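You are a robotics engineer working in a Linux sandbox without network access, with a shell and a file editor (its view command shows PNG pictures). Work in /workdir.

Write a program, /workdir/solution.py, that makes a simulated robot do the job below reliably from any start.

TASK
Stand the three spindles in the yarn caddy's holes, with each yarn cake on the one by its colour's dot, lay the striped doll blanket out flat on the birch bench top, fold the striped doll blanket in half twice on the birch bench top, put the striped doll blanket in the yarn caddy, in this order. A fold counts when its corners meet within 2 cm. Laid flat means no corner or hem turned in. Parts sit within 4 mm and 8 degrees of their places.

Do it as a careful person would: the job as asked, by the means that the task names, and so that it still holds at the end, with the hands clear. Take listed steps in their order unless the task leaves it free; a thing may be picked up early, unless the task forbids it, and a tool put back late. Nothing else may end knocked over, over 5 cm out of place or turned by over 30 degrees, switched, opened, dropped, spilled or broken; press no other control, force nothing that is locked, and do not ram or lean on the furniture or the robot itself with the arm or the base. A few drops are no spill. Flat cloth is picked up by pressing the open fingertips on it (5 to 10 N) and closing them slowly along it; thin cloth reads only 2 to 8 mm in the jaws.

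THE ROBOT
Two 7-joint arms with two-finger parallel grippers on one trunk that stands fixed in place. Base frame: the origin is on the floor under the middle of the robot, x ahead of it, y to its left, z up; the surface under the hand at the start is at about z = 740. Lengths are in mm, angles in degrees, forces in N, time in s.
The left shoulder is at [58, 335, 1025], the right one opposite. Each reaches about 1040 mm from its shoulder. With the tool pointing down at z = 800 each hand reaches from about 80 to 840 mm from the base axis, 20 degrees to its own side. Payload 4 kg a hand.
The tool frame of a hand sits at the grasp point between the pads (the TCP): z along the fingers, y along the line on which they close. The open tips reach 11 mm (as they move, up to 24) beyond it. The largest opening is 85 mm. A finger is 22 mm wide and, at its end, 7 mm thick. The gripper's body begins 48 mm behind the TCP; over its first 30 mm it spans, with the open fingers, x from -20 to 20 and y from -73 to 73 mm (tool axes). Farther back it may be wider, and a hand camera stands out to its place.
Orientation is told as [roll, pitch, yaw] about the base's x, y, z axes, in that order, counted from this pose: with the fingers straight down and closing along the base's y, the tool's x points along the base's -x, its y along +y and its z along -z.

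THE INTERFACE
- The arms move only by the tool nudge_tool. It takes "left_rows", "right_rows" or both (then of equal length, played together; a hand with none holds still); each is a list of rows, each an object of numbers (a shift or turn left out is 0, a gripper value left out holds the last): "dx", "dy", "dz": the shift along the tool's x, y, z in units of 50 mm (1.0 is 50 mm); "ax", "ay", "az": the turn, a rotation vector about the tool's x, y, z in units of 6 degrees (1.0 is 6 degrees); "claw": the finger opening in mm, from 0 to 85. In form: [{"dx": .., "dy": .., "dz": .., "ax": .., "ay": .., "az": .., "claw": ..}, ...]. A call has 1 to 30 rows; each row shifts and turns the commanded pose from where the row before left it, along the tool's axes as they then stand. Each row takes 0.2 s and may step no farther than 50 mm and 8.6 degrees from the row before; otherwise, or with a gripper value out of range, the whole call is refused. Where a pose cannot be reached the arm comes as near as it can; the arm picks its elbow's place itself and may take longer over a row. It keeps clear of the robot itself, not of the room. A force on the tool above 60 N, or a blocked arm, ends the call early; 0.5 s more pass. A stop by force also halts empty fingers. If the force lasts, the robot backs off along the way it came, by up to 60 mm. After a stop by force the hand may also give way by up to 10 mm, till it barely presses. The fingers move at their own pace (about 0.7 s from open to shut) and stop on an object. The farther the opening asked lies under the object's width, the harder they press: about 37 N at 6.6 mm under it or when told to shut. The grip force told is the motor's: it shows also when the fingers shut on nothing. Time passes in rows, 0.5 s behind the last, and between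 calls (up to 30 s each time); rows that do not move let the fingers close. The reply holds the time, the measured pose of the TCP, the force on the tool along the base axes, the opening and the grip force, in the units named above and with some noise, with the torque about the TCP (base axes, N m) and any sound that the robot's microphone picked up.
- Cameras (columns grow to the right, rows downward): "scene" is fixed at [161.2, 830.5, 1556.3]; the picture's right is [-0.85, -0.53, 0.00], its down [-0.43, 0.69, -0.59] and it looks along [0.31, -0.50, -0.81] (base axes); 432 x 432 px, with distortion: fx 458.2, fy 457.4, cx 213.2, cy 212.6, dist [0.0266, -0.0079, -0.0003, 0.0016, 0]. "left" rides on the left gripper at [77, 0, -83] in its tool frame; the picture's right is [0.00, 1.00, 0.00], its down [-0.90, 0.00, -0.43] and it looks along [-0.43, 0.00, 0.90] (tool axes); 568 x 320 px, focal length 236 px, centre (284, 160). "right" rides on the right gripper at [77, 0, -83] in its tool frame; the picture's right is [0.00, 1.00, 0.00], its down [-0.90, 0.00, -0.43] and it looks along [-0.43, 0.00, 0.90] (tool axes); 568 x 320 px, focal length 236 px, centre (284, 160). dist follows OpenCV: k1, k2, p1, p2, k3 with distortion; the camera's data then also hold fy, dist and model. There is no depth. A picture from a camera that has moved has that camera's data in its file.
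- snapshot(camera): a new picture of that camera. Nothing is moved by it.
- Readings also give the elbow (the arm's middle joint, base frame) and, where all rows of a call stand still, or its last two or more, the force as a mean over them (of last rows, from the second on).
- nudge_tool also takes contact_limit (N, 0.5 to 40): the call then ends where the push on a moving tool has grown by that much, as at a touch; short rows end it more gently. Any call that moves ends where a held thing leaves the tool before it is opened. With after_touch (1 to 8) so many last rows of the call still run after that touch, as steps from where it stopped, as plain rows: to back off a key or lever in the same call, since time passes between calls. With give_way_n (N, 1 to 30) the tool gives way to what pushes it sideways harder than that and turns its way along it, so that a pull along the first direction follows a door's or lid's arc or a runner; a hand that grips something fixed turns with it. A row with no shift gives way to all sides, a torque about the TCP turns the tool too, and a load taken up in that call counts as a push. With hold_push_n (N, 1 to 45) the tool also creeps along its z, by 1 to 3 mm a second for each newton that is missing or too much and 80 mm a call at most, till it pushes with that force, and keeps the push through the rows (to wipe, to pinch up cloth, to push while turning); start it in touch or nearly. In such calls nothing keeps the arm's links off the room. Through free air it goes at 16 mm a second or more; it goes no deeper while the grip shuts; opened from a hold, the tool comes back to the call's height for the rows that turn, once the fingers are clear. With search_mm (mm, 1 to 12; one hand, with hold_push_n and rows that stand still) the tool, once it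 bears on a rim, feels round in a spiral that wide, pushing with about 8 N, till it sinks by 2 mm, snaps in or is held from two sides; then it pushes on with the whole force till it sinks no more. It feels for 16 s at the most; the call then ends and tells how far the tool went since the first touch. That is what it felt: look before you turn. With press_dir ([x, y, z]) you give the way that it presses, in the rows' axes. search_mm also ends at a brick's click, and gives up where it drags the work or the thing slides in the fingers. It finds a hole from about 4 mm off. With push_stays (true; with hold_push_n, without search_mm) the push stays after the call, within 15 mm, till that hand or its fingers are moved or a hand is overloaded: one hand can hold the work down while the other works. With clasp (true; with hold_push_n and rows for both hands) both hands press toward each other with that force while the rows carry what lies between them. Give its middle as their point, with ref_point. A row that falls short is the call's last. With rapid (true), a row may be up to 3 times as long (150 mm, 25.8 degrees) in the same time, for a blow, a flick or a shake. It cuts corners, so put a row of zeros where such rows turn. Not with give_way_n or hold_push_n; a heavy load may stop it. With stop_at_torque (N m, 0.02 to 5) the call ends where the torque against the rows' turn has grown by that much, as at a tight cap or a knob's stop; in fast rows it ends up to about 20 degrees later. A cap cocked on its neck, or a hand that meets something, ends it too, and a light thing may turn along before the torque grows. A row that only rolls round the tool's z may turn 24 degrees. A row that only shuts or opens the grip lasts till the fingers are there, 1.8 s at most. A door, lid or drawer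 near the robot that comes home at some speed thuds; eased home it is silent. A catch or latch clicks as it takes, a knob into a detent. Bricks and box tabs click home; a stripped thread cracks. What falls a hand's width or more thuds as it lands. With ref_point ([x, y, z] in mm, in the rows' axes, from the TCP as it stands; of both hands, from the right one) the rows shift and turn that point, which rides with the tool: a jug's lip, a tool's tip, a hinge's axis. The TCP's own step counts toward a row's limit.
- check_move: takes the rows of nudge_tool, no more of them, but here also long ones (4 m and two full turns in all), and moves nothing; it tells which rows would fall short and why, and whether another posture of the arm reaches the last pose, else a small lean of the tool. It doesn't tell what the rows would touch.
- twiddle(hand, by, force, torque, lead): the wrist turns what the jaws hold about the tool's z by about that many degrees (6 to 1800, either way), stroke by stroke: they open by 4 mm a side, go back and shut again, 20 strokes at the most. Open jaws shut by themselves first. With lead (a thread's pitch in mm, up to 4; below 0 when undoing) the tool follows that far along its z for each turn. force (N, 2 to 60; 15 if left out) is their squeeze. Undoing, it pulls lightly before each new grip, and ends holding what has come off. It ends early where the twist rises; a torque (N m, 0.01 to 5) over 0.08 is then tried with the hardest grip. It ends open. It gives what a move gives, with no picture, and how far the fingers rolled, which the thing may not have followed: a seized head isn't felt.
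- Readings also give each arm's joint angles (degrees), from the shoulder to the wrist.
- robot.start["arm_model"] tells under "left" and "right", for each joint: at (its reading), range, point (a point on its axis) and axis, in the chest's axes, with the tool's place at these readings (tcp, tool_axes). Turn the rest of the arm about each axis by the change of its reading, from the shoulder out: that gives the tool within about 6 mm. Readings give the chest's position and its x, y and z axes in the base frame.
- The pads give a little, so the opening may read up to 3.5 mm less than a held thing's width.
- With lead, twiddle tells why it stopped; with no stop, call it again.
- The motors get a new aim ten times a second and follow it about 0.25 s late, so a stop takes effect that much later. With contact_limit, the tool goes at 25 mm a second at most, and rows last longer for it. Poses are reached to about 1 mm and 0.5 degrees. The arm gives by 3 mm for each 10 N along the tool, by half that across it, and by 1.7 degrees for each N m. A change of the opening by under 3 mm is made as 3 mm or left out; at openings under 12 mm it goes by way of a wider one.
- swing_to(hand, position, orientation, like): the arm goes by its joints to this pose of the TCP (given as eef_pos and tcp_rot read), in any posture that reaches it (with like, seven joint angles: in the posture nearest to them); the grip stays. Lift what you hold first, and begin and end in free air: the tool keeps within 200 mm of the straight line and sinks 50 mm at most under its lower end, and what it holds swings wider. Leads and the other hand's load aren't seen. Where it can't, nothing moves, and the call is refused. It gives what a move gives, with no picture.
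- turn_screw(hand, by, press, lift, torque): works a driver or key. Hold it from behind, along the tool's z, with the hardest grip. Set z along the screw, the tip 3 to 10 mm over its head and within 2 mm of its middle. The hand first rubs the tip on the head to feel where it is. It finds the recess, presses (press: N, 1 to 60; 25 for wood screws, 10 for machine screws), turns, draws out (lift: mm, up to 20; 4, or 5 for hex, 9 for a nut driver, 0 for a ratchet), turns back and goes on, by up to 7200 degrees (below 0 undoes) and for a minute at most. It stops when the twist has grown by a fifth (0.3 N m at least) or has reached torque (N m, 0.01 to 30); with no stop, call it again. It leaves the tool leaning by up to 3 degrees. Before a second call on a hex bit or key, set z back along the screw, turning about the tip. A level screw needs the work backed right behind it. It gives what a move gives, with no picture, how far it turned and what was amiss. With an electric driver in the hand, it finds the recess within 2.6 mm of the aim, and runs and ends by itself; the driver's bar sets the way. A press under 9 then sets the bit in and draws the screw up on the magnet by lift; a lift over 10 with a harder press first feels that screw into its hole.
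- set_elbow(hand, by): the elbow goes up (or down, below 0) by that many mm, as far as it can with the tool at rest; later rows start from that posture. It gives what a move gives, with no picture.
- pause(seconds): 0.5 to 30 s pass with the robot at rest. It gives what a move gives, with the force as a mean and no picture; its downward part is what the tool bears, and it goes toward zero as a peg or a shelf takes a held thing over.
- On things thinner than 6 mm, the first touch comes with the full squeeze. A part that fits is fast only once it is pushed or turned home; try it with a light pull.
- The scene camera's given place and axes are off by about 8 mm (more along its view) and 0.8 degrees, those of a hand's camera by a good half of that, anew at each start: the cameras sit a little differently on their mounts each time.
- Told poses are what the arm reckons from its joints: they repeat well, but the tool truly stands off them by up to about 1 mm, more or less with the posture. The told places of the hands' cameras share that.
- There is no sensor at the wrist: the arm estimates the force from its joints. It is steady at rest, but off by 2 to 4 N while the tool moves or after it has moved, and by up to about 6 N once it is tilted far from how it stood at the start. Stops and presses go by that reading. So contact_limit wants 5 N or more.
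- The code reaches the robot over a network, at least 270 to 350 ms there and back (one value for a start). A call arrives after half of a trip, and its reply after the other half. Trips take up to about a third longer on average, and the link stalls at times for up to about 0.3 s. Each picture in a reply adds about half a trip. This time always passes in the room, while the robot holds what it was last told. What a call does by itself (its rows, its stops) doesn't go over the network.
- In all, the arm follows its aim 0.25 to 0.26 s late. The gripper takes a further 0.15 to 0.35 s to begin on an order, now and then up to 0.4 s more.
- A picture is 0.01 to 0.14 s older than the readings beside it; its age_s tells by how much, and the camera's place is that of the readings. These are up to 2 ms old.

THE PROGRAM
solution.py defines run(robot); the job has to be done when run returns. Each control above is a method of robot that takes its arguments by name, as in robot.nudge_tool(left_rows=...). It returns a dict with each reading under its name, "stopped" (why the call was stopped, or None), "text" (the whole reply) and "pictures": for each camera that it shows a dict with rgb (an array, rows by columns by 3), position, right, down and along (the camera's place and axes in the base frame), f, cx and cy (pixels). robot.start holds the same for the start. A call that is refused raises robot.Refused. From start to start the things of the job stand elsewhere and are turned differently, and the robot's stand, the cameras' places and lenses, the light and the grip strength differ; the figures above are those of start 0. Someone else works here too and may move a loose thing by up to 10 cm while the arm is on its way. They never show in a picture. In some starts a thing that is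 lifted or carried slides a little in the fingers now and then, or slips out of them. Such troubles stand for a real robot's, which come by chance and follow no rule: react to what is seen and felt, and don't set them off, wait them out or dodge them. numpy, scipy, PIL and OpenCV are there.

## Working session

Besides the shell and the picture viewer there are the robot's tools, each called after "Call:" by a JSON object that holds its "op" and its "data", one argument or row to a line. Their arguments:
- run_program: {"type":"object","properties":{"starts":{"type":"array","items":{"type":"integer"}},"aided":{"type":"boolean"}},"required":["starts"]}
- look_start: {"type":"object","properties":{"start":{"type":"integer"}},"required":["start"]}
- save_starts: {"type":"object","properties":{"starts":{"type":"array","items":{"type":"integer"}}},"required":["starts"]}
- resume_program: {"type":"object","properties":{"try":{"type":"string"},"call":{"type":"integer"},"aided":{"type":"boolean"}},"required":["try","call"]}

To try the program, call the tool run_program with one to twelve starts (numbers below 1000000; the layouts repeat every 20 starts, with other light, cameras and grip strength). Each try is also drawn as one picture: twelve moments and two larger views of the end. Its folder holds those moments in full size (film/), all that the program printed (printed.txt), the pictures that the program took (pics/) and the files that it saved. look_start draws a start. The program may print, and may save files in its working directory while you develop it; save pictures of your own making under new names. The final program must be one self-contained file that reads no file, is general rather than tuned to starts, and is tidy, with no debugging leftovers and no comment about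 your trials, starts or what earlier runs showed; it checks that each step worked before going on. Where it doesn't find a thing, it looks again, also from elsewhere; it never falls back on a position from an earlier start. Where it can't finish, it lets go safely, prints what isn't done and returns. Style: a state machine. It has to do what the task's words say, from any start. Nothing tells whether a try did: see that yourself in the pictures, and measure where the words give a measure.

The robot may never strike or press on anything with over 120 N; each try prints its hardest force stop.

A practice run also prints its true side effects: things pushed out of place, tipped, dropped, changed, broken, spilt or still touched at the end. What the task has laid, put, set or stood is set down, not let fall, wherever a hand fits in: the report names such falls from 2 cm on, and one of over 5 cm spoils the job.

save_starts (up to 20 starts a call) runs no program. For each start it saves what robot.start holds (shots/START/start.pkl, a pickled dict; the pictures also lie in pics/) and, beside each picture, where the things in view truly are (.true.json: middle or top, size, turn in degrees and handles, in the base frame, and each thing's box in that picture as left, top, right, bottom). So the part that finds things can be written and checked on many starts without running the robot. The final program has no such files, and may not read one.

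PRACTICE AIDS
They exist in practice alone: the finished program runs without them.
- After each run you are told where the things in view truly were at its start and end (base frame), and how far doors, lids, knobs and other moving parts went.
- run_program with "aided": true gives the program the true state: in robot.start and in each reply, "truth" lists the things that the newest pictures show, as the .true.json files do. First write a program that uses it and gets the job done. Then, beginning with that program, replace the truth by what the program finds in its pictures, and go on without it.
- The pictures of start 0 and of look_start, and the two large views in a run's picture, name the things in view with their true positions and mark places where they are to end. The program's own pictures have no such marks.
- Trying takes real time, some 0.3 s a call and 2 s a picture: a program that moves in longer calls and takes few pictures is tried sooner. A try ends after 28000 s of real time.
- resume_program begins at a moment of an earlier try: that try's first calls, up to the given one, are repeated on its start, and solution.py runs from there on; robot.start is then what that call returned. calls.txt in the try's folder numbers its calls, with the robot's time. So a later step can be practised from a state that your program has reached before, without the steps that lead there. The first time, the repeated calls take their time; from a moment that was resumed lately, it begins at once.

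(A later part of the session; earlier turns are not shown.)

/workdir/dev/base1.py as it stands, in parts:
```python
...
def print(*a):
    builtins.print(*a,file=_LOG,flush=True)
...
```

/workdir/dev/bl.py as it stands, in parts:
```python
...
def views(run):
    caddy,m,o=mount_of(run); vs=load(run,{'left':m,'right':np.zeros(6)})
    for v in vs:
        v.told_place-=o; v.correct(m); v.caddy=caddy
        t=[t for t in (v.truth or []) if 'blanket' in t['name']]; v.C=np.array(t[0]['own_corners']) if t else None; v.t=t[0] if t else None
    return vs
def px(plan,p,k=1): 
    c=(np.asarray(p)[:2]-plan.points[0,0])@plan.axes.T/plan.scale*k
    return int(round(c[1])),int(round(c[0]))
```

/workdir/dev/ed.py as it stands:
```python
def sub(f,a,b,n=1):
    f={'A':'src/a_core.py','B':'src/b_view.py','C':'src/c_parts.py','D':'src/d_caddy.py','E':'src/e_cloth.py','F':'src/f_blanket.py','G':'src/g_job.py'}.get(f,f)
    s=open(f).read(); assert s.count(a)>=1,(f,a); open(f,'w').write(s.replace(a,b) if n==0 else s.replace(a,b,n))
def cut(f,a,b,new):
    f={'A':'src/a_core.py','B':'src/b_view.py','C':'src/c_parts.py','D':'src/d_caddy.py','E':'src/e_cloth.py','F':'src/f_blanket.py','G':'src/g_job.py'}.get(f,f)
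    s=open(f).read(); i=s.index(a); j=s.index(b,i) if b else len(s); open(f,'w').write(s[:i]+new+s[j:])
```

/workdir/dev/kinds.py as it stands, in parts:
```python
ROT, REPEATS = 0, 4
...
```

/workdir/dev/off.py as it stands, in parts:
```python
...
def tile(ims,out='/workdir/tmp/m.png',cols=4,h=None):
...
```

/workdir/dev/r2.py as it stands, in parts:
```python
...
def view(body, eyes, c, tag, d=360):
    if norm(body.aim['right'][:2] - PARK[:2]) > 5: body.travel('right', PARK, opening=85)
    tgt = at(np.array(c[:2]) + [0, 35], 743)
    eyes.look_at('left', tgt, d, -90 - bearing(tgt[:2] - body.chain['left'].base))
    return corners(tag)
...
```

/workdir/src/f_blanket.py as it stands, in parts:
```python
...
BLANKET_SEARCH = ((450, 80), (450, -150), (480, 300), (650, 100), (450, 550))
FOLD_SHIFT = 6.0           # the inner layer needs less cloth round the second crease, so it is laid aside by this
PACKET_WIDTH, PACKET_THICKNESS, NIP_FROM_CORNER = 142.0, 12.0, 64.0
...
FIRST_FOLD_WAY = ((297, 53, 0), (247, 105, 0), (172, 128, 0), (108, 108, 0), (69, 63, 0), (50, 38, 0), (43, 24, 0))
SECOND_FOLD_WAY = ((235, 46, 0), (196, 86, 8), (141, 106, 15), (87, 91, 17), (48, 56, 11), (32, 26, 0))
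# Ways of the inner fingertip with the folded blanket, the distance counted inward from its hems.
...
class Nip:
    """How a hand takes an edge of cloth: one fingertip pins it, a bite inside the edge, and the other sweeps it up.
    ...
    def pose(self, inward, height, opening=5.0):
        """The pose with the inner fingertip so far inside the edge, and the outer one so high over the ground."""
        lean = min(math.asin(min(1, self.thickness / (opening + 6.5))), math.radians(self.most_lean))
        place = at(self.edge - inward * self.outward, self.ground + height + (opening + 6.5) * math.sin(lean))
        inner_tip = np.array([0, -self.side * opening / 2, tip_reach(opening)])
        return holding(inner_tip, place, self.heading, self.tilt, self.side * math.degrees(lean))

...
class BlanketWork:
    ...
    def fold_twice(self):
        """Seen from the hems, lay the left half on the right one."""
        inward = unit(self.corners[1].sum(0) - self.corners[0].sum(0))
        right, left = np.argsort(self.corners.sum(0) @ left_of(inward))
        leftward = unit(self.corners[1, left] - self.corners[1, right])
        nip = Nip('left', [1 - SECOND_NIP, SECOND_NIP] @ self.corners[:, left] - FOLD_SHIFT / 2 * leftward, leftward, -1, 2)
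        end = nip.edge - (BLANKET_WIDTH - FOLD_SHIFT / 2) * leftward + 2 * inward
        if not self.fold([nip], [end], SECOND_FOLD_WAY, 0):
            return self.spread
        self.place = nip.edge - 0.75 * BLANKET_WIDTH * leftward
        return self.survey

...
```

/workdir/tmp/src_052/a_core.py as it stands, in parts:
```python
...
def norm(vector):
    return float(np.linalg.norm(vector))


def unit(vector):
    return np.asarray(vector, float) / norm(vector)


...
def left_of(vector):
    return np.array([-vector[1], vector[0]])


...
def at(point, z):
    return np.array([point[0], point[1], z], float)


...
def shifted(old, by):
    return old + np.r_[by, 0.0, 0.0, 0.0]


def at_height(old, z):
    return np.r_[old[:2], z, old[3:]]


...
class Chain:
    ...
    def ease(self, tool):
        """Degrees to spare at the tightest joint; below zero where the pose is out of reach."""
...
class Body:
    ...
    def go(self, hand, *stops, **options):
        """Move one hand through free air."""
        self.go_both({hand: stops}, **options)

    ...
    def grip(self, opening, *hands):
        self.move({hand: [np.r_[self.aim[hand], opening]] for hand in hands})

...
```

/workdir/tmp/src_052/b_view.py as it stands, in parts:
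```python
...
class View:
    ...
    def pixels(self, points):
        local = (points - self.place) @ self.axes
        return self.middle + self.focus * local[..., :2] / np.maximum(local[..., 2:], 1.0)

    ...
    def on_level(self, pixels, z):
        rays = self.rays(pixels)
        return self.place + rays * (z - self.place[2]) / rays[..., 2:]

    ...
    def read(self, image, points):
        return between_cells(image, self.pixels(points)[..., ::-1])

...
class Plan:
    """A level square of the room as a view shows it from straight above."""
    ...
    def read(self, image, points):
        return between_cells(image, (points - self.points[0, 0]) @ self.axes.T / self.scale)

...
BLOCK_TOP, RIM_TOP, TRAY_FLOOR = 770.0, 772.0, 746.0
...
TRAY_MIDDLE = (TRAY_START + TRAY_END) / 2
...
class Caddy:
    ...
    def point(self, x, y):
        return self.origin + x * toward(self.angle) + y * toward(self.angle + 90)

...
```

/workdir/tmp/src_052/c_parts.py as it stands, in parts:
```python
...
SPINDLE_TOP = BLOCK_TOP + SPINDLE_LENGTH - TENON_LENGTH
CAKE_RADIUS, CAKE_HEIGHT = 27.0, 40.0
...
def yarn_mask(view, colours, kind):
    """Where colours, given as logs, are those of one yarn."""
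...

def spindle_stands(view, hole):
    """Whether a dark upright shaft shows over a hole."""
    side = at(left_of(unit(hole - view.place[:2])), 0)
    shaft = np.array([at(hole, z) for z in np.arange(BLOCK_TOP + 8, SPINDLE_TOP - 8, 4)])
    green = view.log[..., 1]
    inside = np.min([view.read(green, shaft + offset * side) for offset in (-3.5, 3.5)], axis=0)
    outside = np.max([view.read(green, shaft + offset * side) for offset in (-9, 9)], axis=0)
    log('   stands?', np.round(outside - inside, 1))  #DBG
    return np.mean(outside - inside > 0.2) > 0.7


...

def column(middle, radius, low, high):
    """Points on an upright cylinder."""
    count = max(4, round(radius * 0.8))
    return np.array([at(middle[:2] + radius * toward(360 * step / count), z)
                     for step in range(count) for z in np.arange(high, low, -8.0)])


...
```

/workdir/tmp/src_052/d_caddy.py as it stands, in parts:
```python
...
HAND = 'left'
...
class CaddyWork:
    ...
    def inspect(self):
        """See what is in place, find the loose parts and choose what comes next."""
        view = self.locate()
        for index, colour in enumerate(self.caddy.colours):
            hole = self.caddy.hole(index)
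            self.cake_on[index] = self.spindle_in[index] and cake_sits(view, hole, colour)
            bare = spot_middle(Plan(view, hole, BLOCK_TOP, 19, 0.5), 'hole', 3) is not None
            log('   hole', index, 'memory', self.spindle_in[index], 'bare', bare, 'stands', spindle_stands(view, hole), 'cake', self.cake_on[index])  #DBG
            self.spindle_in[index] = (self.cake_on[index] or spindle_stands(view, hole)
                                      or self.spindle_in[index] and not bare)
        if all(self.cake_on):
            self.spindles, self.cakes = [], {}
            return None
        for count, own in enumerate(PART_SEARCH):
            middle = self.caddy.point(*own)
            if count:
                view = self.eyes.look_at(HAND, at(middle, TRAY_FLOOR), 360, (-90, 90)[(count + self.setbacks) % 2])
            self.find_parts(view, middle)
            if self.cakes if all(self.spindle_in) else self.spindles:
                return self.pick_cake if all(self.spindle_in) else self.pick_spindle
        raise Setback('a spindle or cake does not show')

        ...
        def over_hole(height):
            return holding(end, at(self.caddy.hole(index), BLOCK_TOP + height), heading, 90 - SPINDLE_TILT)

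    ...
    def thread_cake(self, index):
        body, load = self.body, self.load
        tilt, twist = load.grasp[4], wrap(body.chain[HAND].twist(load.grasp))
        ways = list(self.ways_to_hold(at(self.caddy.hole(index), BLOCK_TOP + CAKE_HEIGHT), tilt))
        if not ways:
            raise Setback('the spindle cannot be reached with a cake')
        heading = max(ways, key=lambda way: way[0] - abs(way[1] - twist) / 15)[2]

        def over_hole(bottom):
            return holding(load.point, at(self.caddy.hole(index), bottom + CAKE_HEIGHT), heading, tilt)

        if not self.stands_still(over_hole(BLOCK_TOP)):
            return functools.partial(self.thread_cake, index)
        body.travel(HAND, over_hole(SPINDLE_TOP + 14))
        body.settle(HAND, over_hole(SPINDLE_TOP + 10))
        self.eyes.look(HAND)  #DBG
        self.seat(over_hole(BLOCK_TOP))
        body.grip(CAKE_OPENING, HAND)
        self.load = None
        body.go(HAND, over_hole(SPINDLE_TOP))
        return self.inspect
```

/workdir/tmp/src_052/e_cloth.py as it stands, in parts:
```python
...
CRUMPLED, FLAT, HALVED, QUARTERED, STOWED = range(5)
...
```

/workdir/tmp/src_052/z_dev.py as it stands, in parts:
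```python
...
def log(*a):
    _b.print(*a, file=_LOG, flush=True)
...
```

```bash
cd /workdir; cat dev/bl.py | head -40; cat dev/st.py; cat dev/ed.py; cat dev/lay.py; cat dev/r7.py; cat dev/kinds.py; cat dev/mk2.sh
```

```text
exec(open('/workdir/dev/off.py').read())
import re
def mount_of(run):
    l=[x for x in open(run+'/log.txt') if x.startswith('caddy ')][-1]
    nums=lambda s:[float(x) for x in re.findall(r'-?\d+\.?\d*',s)]
    a=nums(l[:l.index('mount')]); m=np.array(nums(l[l.index('mount'):l.index('miss')])); o=np.array(nums(l[l.index('offset'):]))
    return Caddy(a[:2],a[2],('pink','cream','blue')),m,o
def views(run):
    caddy,m,o=mount_of(run); vs=load(run,{'left':m,'right':np.zeros(6)})
    for v in vs:
        v.told_place-=o; v.correct(m); v.caddy=caddy
        t=[t for t in (v.truth or []) if 'blanket' in t['name']]; v.C=np.array(t[0]['own_corners']) if t else None; v.t=t[0] if t else None
    return vs
def px(plan,p,k=1): 
    c=(np.asarray(p)[:2]-plan.points[0,0])@plan.axes.T/plan.scale*k
    return int(round(c[1])),int(round(c[0]))
import sys,re,json,numpy as np
def C(l): return np.array(json.loads(l[l.index('[['):l.index(']]')+2]),float)
def sp(P):
    D=P[:,None]-P[None]; return '%.0f/%.0f'%(np.linalg.norm(D,axis=2).max(),np.linalg.norm(D[...,:2],axis=2).max())
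for d in sys.argv[1:]:
    L=open(d+'/log.txt').read().split('\n'); last=None; cad=0
    for i,l in enumerate(L):
        if l.startswith('caddy '): cad=float(l.split(']')[1].split()[0])
        if l.startswith('CLOTH  [['): last=C(l)
        if l.startswith('SHAPE 3'): q=C(l); n=(q[2]+q[3]-q[0]-q[1]); n/=np.linalg.norm(n); before=last; o=np.argsort(before[:,2])
        if 'stow plan' in l: a=np.radians(cad+float(l.split('[')[0].split()[-1])); n2=np.array([np.cos(a),np.sin(a)])
        if l.startswith('STOWED'):
            def rel(P,n,g):
                R=np.c_[(P[o,:2]-P[o,:2].mean(0))@np.array([[-n[1],n[0]],n]).T,P[o,2]-g]
                return ' '.join('(%3d %3d %2d)'%tuple(r) for r in R.round())+' '+sp(P)
            print(d[9:],rel(before,n,740),' -> ',rel(last,n2,746),l.split()[1])
def sub(f,a,b,n=1):
    f={'A':'src/a_core.py','B':'src/b_view.py','C':'src/c_parts.py','D':'src/d_caddy.py','E':'src/e_cloth.py','F':'src/f_blanket.py','G':'src/g_job.py'}.get(f,f)
    s=open(f).read(); assert s.count(a)>=1,(f,a); open(f,'w').write(s.replace(a,b) if n==0 else s.replace(a,b,n))
def cut(f,a,b,new):
    f={'A':'src/a_core.py','B':'src/b_view.py','C':'src/c_parts.py','D':'src/d_caddy.py','E':'src/e_cloth.py','F':'src/f_blanket.py','G':'src/g_job.py'}.get(f,f)
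    s=open(f).read(); i=s.index(a); j=s.index(b,i) if b else len(s); open(f,'w').write(s[:i]+new+s[j:])
_LAY = np.array([[402.0, 552.0], [523.0, 506.0], [507.0, 618.0], [451.0, 430.0], [543.0, 541.0], [446.0, 404.0], [443.0, 621.0], [497.0, 607.0], [487.0, 428.0], [346.0, 404.0], [477.0, 448.0], [390.0, 425.0], [385.0, 526.0], [484.0, 517.0], [458.0, 474.0], [498.0, 452.0], [479.0, 493.0], [472.0, 537.0], [440.0, 425.0], [440.0, 475.0]])
def layout():
    c = [t for t in PX.start['truth'] if t['name'] == 'yarn caddy' and 'centre' in t][0]['centre']
    return int(np.linalg.norm(_LAY - c[:2], axis=1).argmin())
def corners(tag=''):
    t = truth('striped doll blanket')
    if not t:
        log('CLOTH', tag, 'unseen'); return None
    t = t[0]; C = np.array(t['own_corners'])
    D = np.linalg.norm(C[:, None] - C[None], axis=2); D2 = np.linalg.norm(C[:, None, :2] - C[None, :, :2], axis=2)
    log('CLOTH', tag, C.astype(int).tolist(), 'open', t['lies_open'], 'top', t['top_z'], 'spread %.1f/%.1f' % (D.max(), D2.max()))
    return C
def variant():
    import os
    for k in range(100):
        try:
            os.rename('/workdir/tmp/q/%02d' % k, '/workdir/tmp/q/done%02d' % k)
        except OSError:
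            continue
        text = open('/workdir/tmp/q/done%02d' % k).read(); log('VARIANT', text.strip()); print('VARIANT', text.strip()); exec(text, globals()); return
    print('no variant')
def resumed(robot, origin, angle, mount, offset, shape, place):
    body = Body(robot); eyes = Eyes(body); cw = CaddyWork(body, eyes); bw = BlanketWork(body, eyes, cw)
    cw.caddy = Caddy(origin, angle, ('pink', 'cream', 'blue')); cw.spindle_in = [True] * 3; cw.cake_on = [True] * 3
    eyes.mount['left'] = np.array(mount); eyes.offset = np.array(offset); bw.shape = shape; bw.place = np.array(place, float)
    return body, eyes, cw, bw
def stack(tag):
    C = corners(tag); C = C[np.argsort(C[:, 2])]; log('STACK', tag, (C[1:] - C[0]).astype(int).tolist())
    D = C[:, None] - C[None]; print('STACK', tag, (C[1:] - C[0]).astype(int).tolist(), '%.0f/%.0f' % (np.linalg.norm(D, axis=2).max(), np.linalg.norm(D[..., :2], axis=2).max()))
STARTS = [0, 1, 2, 3, 4, 5, 6, 7, 8, 11, 13, 17]
exec(open('/workdir/dev/kinds.py').read())
_once = BlanketWork.fold_once
def fold_once(self):
    C = corners('flat'); o = np.argsort(C[:, 0]); n, f = (p[np.argsort(C[p, 1])] for p in (o[:2], o[2:])); self.order = [n[0], f[0], f[1], n[1]]
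    return _once(self)
BlanketWork.fold_once = fold_once
def run(robot):
    body = Body(robot); eyes = Eyes(body); work = CaddyWork(body, eyes); bw = BlanketWork(body, eyes, work)
    kind = list(KINDS)[(STARTS.index(layout()) + ROT) % len(KINDS)]; K = dict(BASE, **KINDS[kind]); log('KIND', kind); NIPS[4] = K['grip']
    body.park('right'); work.find()
    state = bw.survey; n = 0
    while state != bw.stow and n < 18:
        log('STATE', state.__name__); n += 1
        try: state = state()
        except Setback as e:
            log('SETBACK', e); state = bw.let_go
    if state != bw.stow: return
    order = bw.order; c = bw.corners
    for j in range(REPEATS):
        inward = unit(c[1].sum(0) - c[0].sum(0)); corner = min(c[0], key=lambda corner: corner @ left_of(inward)); lat = left_of(inward)
        def rel(tag, look=True):
            if look: eyes.look('left')
            C = corners(tag)
            if C is None: return 0
            R = np.c_[(C[order, :2] - corner) @ np.array([lat, inward]).T, C[order, 2] - 740]
            D2 = np.linalg.norm(R[:, None, :2] - R[None, :, :2], axis=2).max()
            log('REL', kind, j, tag, R.round().astype(int).tolist(), '%.0f' % D2, body.opening('left')); return D2
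        if rel('before', False) > 32: break
        try:
            take = max((Nip('left', corner + K['nip'] * lat, -inward, 1, 4, -t) for t in (0, 6, 11)), key=lambda t: min(body.chain['left'].ease(t.pose(t.bite, 0)), 14) - abs(t.tilt) / 2)
            def along(way): return [shifted(take.pose(a + take.bite - 46, b, 12), at(l * lat, 0)) for a, b, l in way]
            bw.shape = CRUMPLED; bw.pinch([take]); rel('pinched')
            body.go('left', *along(K['lift']), pace=25)
            way = along(K['way'])
            body.go('left', at_height(way[0], 980), way[0], pace=25)
            body.go('left', *way[1:-1], pace=25); rel('low')
            body.go('left', way[-1], pace=25); bw.way_down = {}
            if K['open']: body.grip(K['open'], 'left')
            body.go('left', *[np.r_[stop, o] for stop, o in zip(along(K['leave']), K['opens'])], pace=25)
        except Setback as e:
            log('SETBACK', e); bw.let_go()
        bw.stripes = bw.look(bw.place); bw.stripes.rough = None; bw.stripes.corners(QUARTERED); rel('after', False)
        c = bw.stripes.rough
        if c is None: break
        bw.place = c.mean((0, 1))
ROT, REPEATS = 0, 4
BASE = dict(nip=64, grip=(46, 56, -4, 16, 28), lift=((51, 45, 0), (86, 105, 0), (155, 180, 0)), way=((124, 165, 0), (114, 119, 0), (50, 45, 0), (20, 26, 0), (35, 4, 0)),
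            open=40, leave=((5, 29, 0), (5, 110, 0)), opens=(50, 50))
KINDS = dict(P1={},
             P2=dict(grip=(46, 56, -2.5, 18, 28)),
             P3=dict(grip=(46, 56, -4, 19, 38)))
cd /workdir; python3 - "$1" <<'P'
import sys,glob
s=''.join(open(f).read() for f in sorted(glob.glob('src/[a-w]_*.py')))+open('dev/lay.py').read()+open('dev/'+sys.argv[1]).read().replace("exec(open('/workdir/dev/kinds.py').read())",open('dev/kinds.py').read())+open('src/z_dev.py').read()
open('solution.py','w').write(s)
P
python3 -m py_compile solution.py
```

```bash
cd /workdir; cat dev/off.py; grep -n -B12 'sits? cream 840 0.8285' runs/052_start312/log.txt | grep snap; ls runs/052_start312/pics | head -5; for r in runs/047_* runs/052_*; do grep -A2 'sits?' $r/log.txt | grep -v '^--' | paste - - - | awk -v r=$r '{print r, $0}' ; done > tmp/sits.txt; wc -l tmp/sits.txt; python3 - <<'P'
import re,numpy as np
rows=[]
for l in open('/workdir/tmp/sits.txt'):
    m=re.search(r'sits\? (\w+) (\d+) (\S+)\s+stands\? \[(.*?)\]',l)
    if not m: continue
    p=np.array(m.group(4).split(),float)
    rows.append((l.split()[0][5:],m.group(1),float(m.group(3)),p))
for c in ('cream','pink','blue'):
    print(c,'share hist',np.histogram([r[2] for r in rows if r[1]==c],np.arange(0,1.01,0.1))[0])
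print('share>0.7, foot (min of first 3) hist',np.histogram([r[3][:3].min() for r in rows if r[2]>0.7],np.arange(-1,2,0.2))[0])
print('share<0.7, foot hist',np.histogram([r[3][:3].min() for r in rows if r[2]<0.7],np.arange(-1,2,0.2))[0])
for r in rows:
    if (r[2]>0.7)!=(r[3][:3].min()<0.6) or 0.3<r[2]<0.8: print(r[0],r[1],'%.2f'%r[2],r[3][:6])
P
```

```text
import pickle,json,glob,time,sys,os
for _f in sorted(glob.glob('/workdir/src/[a-y]_*.py')): exec(open(_f).read())
np.set_printoptions(precision=1,suppress=True,linewidth=200)
def log(*a): pass
def load(run,mount=None):
    shots=pickle.load(open(run+'/shots.pkl','rb')); files=[f for f in sorted(glob.glob(run+'/pics/*.png'),key=lambda f:int(f.split('/')[-1].split('_')[0])) if '/000_' not in f]
    files=files[-len(shots):]
    out=[]
    for s,f in zip(shots,files):
        d=json.load(open(f[:-4]+'.json')); d['rgb']=cv2.imread(f)[...,::-1]
        if s['camera']=='scene': continue
        ax=Rotation.from_euler('xyz',s['tcp_rot'],degrees=True).as_matrix()@TOLD_ZERO
        v=View(d,pose_from(s['eef_pos'],ax),s['opening'],np.zeros(6) if mount is None else mount[s['camera']]); v.file=f; v.hand=s['camera']; v.truth=s['truth']; v.n=s['n']; out.append(v)
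    return out
def tile(ims,out='/workdir/tmp/m.png',cols=4,h=None):
    ims=[np.clip(i,0,255).astype(np.uint8) for i in ims]
    ims=[np.dstack([i]*3) if i.ndim==2 else i for i in ims]
    if h: ims=[cv2.resize(i,(int(i.shape[1]*h/i.shape[0]),h),interpolation=cv2.INTER_AREA if h<i.shape[0] else cv2.INTER_LINEAR) for i in ims]
    H=max(i.shape[0] for i in ims); W=max(i.shape[1] for i in ims); R=-(-len(ims)//cols)
    M=np.zeros((R*H,cols*W,3),np.uint8)
    for k,i in enumerate(ims): M[k//cols*H:k//cols*H+i.shape[0],k%cols*W:k%cols*W+i.shape[1]]=i
    cv2.imwrite(out,M[...,::-1])
201-   #93 snap left
000_left.json
000_left.png
000_right.json
000_right.png
000_scene.json
421 tmp/sits.txt
cream share hist [59  4  1  1  5  1  0  0  4 65]
pink share hist [68  0  0  0  0  0  0  0  0 90]
blue share hist [79  0  0  0  0  0  0  0  0 44]
share>0.7, foot (min of first 3) hist [  0   0   1  13  28 113  38   5   0   0   0   5   0   0]
share<0.7, foot hist [ 0  0  0  0  0  0  1  3 28 71 53 50 12  0]
047_start222 blue 0.00 [0.5 0.6 0.6 0.6 0.6 0.6]
047_start223 cream 0.48 [1.3 1.2 1.3 1.4 1.4 1.4]
047_start223 cream 0.47 [1.3 1.2 1.3 1.3 1.4 1.4]
047_start227 cream 0.00 [0.6 0.6 0.5 0.5 0.5 0.6]
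047_start229 blue 0.00 [0.3 0.6 0.3 0.1 0.3 0.3]
047_start229 pink 0.00 [0.4 0.6 0.5 0.4 0.4 0.4]
052_start300 cream 0.44 [1.3 1.2 1.2 1.3 1.2 1.2]
052_start300 cream 0.49 [1.2 1.2 1.2 1.2 1.2 1.2]
052_start300 cream 0.53 [1.2 1.2 1.3 1.3 1.3 1.3]
052_start308 cream 0.45 [1.2 1.3 1.3 1.3 1.3 1.3]
052_start312 cream 0.90 [1.2 1.2 1.2 1.3 1.3 1.3]
052_start312 cream 0.84 [1.3 1.3 1.3 1.3 1.3 1.3]
052_start312 cream 0.83 [1.3 1.3 1.3 1.3 1.3 1.3]
052_start312 cream 0.84 [1.3 1.3 1.3 1.3 1.3 1.3]
052_start312 cream 0.88 [1.2 1.2 1.2 1.2 1.3 1.3]
052_start316 cream 0.34 [1.3 1.3 1.3 1.3 1.3 1.3]
```

```bash
cd /workdir; python3 - <<'P'
exec(open('dev/bl.py').read())
vs=views('runs/052_start312')
v=[v for v in vs if v.n==93][0]
print(v.file)
ims=[v.rgb]
for k in (0,1,2):
    hole=v.caddy.hole(k); plan=Plan(v,hole,BLOCK_TOP+40,50,0.33)
    ims.append(plan.rgb)
plan=Plan(v,v.caddy.hole(1),BLOCK_TOP+40,50,0.33)
ims.append(yarn_mask(v,plan.log,'cream')*255.)
tile(ims,cols=3,h=300)
print(np.percentile((v.log[...,0]-v.log[...,2])[v.clear>0],[20,35,50,65,80]))
P
```

```text
runs/052_start312/pics/118_left.png
[0.2 0.4 0.4 0.5 0.5]
```

View /workdir/tmp/m.png

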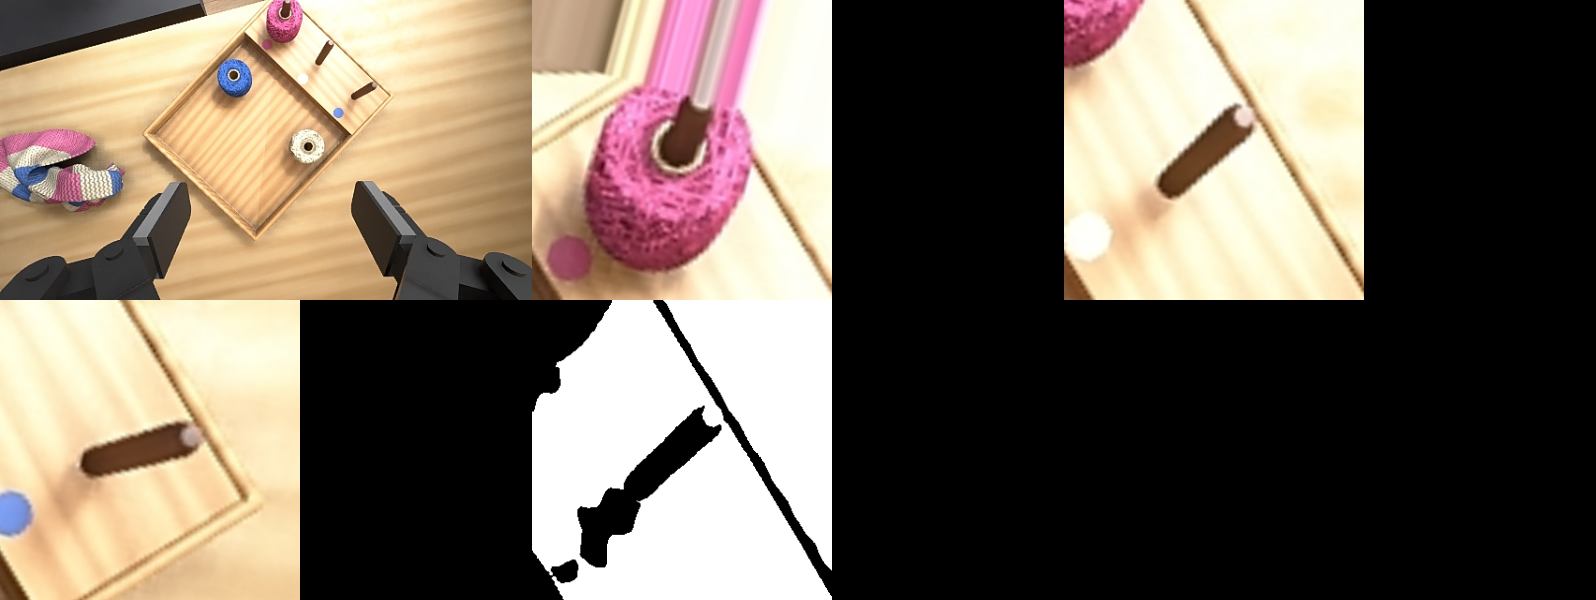

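```bash
cd /workdir; python3 - <<'P'
exec(open('dev/ed.py').read())
cut('C','def spindle_stands(','def column(','''def shaft_contrast(view, hole):
    """How much darker than what is beside it an upright shaft over a hole shows, from its foot up."""
    side = at(left_of(unit(hole - view.place[:2])), 0)
    shaft = np.array([at(hole, z) for z in np.arange(BLOCK_TOP + 8, SPINDLE_TOP - 8, 4)])
    green = view.log[..., 1]
    inside = np.min([view.read(green, shaft + offset * side) for offset in (-3.5, 3.5)], axis=0)
    outside = np.max([view.read(green, shaft + offset * side) for offset in (-9, 9)], axis=0)
    return outside - inside


def spindle_stands(view, hole):
    log('   stands?', np.round(shaft_contrast(view, hole), 1))  #DBG
    return np.mean(shaft_contrast(view, hole) > 0.2) > 0.7


def cake_sits(view, hole, colour, expected):
    """Whether a cake of this colour shows round the spindle in a hole.

    Bare wood in glare looks like cream yarn, so a cake that is not expected also has to hide the spindle's foot.
    """
    plan = Plan(view, hole, BLOCK_TOP + CAKE_HEIGHT, 24)
    ring = (abs(np.linalg.norm(plan.points - hole, axis=-1) - 17) < 4) & plan.seen
    log('   sits?', colour, ring.sum(), yarn_mask(view, plan.log[ring], colour).mean())  #DBG
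    return (ring.sum() > 300 and yarn_mask(view, plan.log[ring], colour).mean() > 0.7
            and shaft_contrast(view, hole)[:3].min() < (1.0 if expected else 0.5))


''')
sub('D',"self.spindle_in[index] and cake_sits(view, hole, colour)","self.spindle_in[index] and cake_sits(view, hole, colour, self.cake_on[index])")
sub('D',"""        body.go(HAND, over_hole(SPINDLE_TOP))
        return self.inspect""","""        body.go(HAND, over_hole(SPINDLE_TOP))
        self.cake_on[index] = True
        return self.inspect""")
P
python3 dev/st.py runs/052_* | uniq
```

```text
start300 (  1   0  3) (  4  -2  8) ( -8  -1 10) (  3   4 19) 17/12  ->  (  3   0  3) (  5  -3  7) ( -9   0  6) (  1   3 18) 16/14 True
start302 (  2   2  3) ( -4   3  8) ( -5  -3 12) (  6  -2 18) 16/12  ->  (  4   3  3) ( -5  -1  5) ( -4  -2 10) (  5  -1 20) 18/10 True
start305 (  7  -5  3) ( -1  -3  7) ( -9   1 11) (  2   7 18) 20/17  ->  (  6   5  3) ( -1  -5  4) ( -9  -2  6) (  4   1 18) 18/16 True
start308 (  3   0  3) ( -3   1  8) ( -6   0 13) (  5  -1 19) 16/11  ->  (  9   1  3) ( -5   2  6) ( -8  -1 11) (  3  -2 23) 21/17 True
start309 (  0  -5  3) ( -3   0 10) ( -5   4 14) (  7   0 18) 17/13  ->  ( 10   5  3) ( -7  -1  9) ( -8  -1 14) (  6  -4 26) 25/19 True
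start310 (  3  -1  3) ( -1  -2  8) ( -8   2 13) (  6   1 20) 17/14  ->  ( 11  13  3) ( -5  -4  2) (-14  -3  6) (  8  -6 16) 29/29 True
start312 (  3  -4  3) ( -3  -1  8) ( -3   3 14) (  3   2 19) 17/9  ->  ( 11   0 33) (-12  -1 43) ( -9   2 50) ( 10  -1 61) 28/23 True
start314 (  5  -1  3) (  1   1  7) (-10   3 10) (  3  -3 18) 17/16  ->  ( 11   8  3) ( -4   0  7) (-11   1  9) (  4  -8 21) 25/24 True
start315 (  3  -2  3) ( -2  -1  8) ( -5   0 13) (  5   4 19) 17/12  ->  (  8   6  3) ( -3  -2  3) (-10  -1  5) (  6  -3 17) 20/20 True
start316 (  2  -1  3) ( -4   1  8) ( -3   1 13) (  5  -1 18) 15/9  ->  (  5   6  3) ( -8   4  4) ( -3  -1  9) (  6  -9 22) 26/18 True
start318 (  4  -2  3) (  2  -2  8) (-10   4 11) (  5   0 19) 18/16  ->  (  9   3  3) (  1  -2  4) (-11   3  3) (  1  -4 22) 24/20 True
start319 ( -1   7  3) ( -2  -4  7) ( -6  -3 12) (  9  -1 19) 21/15  ->  (  6   9  3) ( -5  -4  3) ( -9  -2  7) (  7  -3 20) 21/18 True
```

```bash
cd /workdir; for r in runs/052_*; do echo -n "$r "; awk '/^SHAPE 3/{print last; f=1} /^STOWED/{print last} /^CLOTH  \[\[/{last=$0}' $r/log.txt | sed 's/.*top/top/' | tr '\n' ' '; grep 'stow plan' $r/log.txt; done; python3 - <<'P'
exec(open('dev/bl.py').read())
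ims=[]
for s in (310,314,309,315,302,300):
    vs=views('runs/052_start%d'%s)
    v=vs[-1]
    c=v.C.mean(0)
    mid=v.caddy.point(0,TRAY_MIDDLE)
    plan=Plan(v,mid,TRAY_FLOOR+12,130,0.6,v.caddy.angle)
    im=np.ascontiguousarray(plan.rgb)
    for k,p in enumerate(v.C[np.argsort(v.C[:,2])]):
        q=v.on_level(v.pixels(p),TRAY_FLOOR+12); cv2.circle(im,px(plan,q),3,[(255,0,0),(0,200,0),(0,0,255),(0,0,0)][k],-1)
    ims.append(im)
tile(ims,cols=3)
P
```

```text
runs/052_start300 top 776.0 spread 16.5/12.0 top 785.0 spread 15.9/14.3    stow plan 35 1 -6 0 [ -68. -169.]
runs/052_start302 top 775.0 spread 16.3/11.7 top 786.0 spread 17.9/9.8    stow plan 33 1 0 0 [ -68. -169.]
runs/052_start305 top 775.0 spread 19.8/17.5 top 782.0 spread 17.7/16.3    stow plan 41 1 0 0 [ -68. -169.]
runs/052_start308 top 785.0 spread 16.2/11.0 top 782.0 spread 21.1/17.0    stow plan 40 1 0 0 [ -68. -169.]
runs/052_start309 top 779.0 spread 17.3/12.6 top 787.0 spread 24.9/19.4    stow plan 36 1 0 0 [ -68. -169.]
runs/052_start310 top 774.0 spread 17.4/14.0 top 786.0 spread 29.3/29.1    stow plan 29 1 -6 0 [ -68. -169.]
runs/052_start312 top 771.0 spread 17.1/9.4 top 807.0 spread 28.1/23.3    stow plan 31 1 -6 180 [  68. -155.]
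runs/052_start314 top 783.0 spread 17.0/15.5 top 784.0 spread 24.9/23.9    stow plan 37 1 0 -180 [  68. -155.]
runs/052_start315 top 769.0 spread 17.3/11.7 top 788.0 spread 20.1/20.0    stow plan 34 1 0 0 [ -68. -169.]
runs/052_start316 top 772.0 spread 15.3/9.2 top 784.0 spread 25.6/18.2    stow plan 41 1 0 0 [ -68. -169.]
runs/052_start318 top 780.0 spread 17.7/15.8 top 783.0 spread 23.5/20.0    stow plan 40 1 0 -180 [  68. -155.]
runs/052_start319 top 775.0 spread 20.6/15.3 top 781.0 spread 20.9/18.4    stow plan 35 1 -6 -180 [  68. -155.]
```

View /workdir/tmp/m.png

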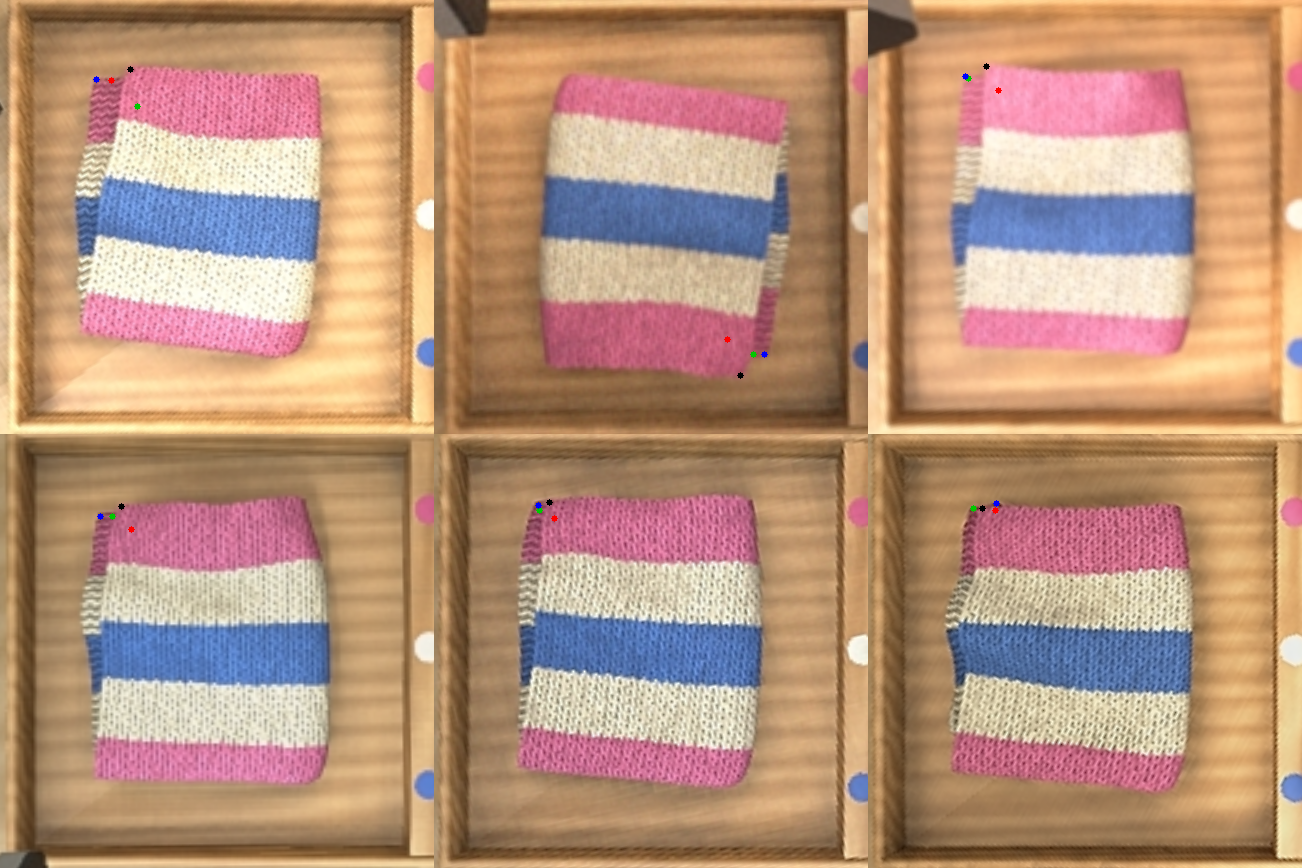

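```bash
cd /workdir; cat dev/rl.py; python3 - <<'P'
exec(open('dev/ed.py').read())
sub('F',"FOLD_SHIFT = 6.0 ","FOLD_SHIFT = 7.5 ")
sub('F',"(48, 56, 11), (32, 26, 0))","(49, 56, 11), (34, 26, 0))")
sub('F',"* leftward + 2 * inward","* leftward + 5 * inward")
s=open('dev/r7.py').read()
a=s.index("            take = max((Nip("); b=s.index("            bw.shape = CRUMPLED; bw.pinch")
s=s[:a]+"""            edge, out = {'hem': (corner + K['nip'] * lat, -inward), 'side': (corner + K['nip'] * inward, -lat), 'diag': (corner + K['nip'] * unit(lat + inward), -unit(lat + inward))}[K['dir']]
            take = max((Nip('left', edge, out, 1, 4, -t) for t in (0, 6, 11, -6)), key=lambda t: min(body.chain['left'].ease(t.pose(t.bite, 0)), 14) - abs(t.tilt) / 2)
            def along(way): return [shifted(take.pose(a + take.bite - 46, b, 12), at(l * lat, 0)) for a, b, l in way]
"""+s[b:]
s=s.replace("body.go('left', at_height(way[0], 980), way[0], pace=25)","body.go('left', at_height(way[0], 1000), way[0], pace=25)")
s=s.replace("""            if K['open']: body.grip(K['open'], 'left')
            body.go('left', *[np.r_[stop, o] for stop, o in zip(along(K['leave']), K['opens'])], pace=25)""","""            if K['rev']:
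                body.go('left', *[np.r_[take.pose(a + take.bite - 46, b, o), o] for a, b, o in K['rev']], pace=25)
            else:
                if K['open']: body.grip(K['open'], 'left')
                body.go('left', *[np.r_[stop, o] for stop, o in zip(along(K['leave']), K['opens'])], pace=25)""")
open('dev/r7.py','w').write(s)
open('dev/kinds.py','w').write('''ROT, REPEATS = 0, 4
BASE = dict(dir='hem', rev=None, nip=64, grip=(46, 56, -4, 16, 28), lift=((51, 45, 0), (86, 105, 0), (155, 180, 0)), way=((124, 165, 0), (114, 119, 0), (50, 45, 0), (20, 26, 0), (35, 4, 0)),
            open=40, leave=((5, 29, 0), (5, 110, 0)), opens=(50, 50))
KINDS = dict(SIDE=dict(dir='side', nip=66, lift=((51, 45, 0), (80, 95, 0), (130, 160, 0)), way=((100, 140, 0), (92, 95, 0), (44, 40, 0), (20, 26, 0), (35, 4, 0))),
             DIAG=dict(dir='diag', nip=4, lift=((51, 45, 0), (105, 135, 0), (200, 235, 0)), way=((175, 220, 0), (162, 168, 0), (70, 65, 0), (20, 26, 0), (35, 4, 0))),
             REV=dict(way=((124, 165, 0), (114, 119, 0), (50, 45, 0), (20, 26, 0), (35, 2, 0)),
                      rev=[(35, 0, 16), (35, -1, 22), (35, -1, 28), (35, -1, 34), (35, -1, 40), (35, -1, 46), (35, -1, 52), (35, -1, 58), (35, -1, 58), (35, -1, 58), (30, 25, 58), (30, 110, 58)]))
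''')
P
sh dev/mk2.sh r7.py
```

```text
import sys,re,json,os,numpy as np
tags=os.environ.get('T','before after').split(); out=[]
for d in sys.argv[1:]:
    s=''; kind=''
    for l in open(d+'/log.txt'):
        m=re.match(r'REL (\S+) (\d) (\w+) (\[\[.*\]\]) (\d+) ([\d.]+)',l)
        if not m: continue
        kind,j,tag=m.group(1),int(m.group(2)),m.group(3); R=np.array(json.loads(m.group(4)))
        if tag=='pinched': o=m.group(6)
        if tag not in tags or (tag=='before' and j): continue
        R[:,:2]-=R[1:3,:2].mean(0).round().astype(int)
        s+='\n   %d %-7s'%(j,tag)+' '.join('(%3d %3d %2d)'%tuple(r) for r in R)+' D'+m.group(5)+(' o'+o if tag=='after' else '')
    if s: out.append(kind+' '+d[14:]+s)
print('\n'.join(sorted(out)))
```

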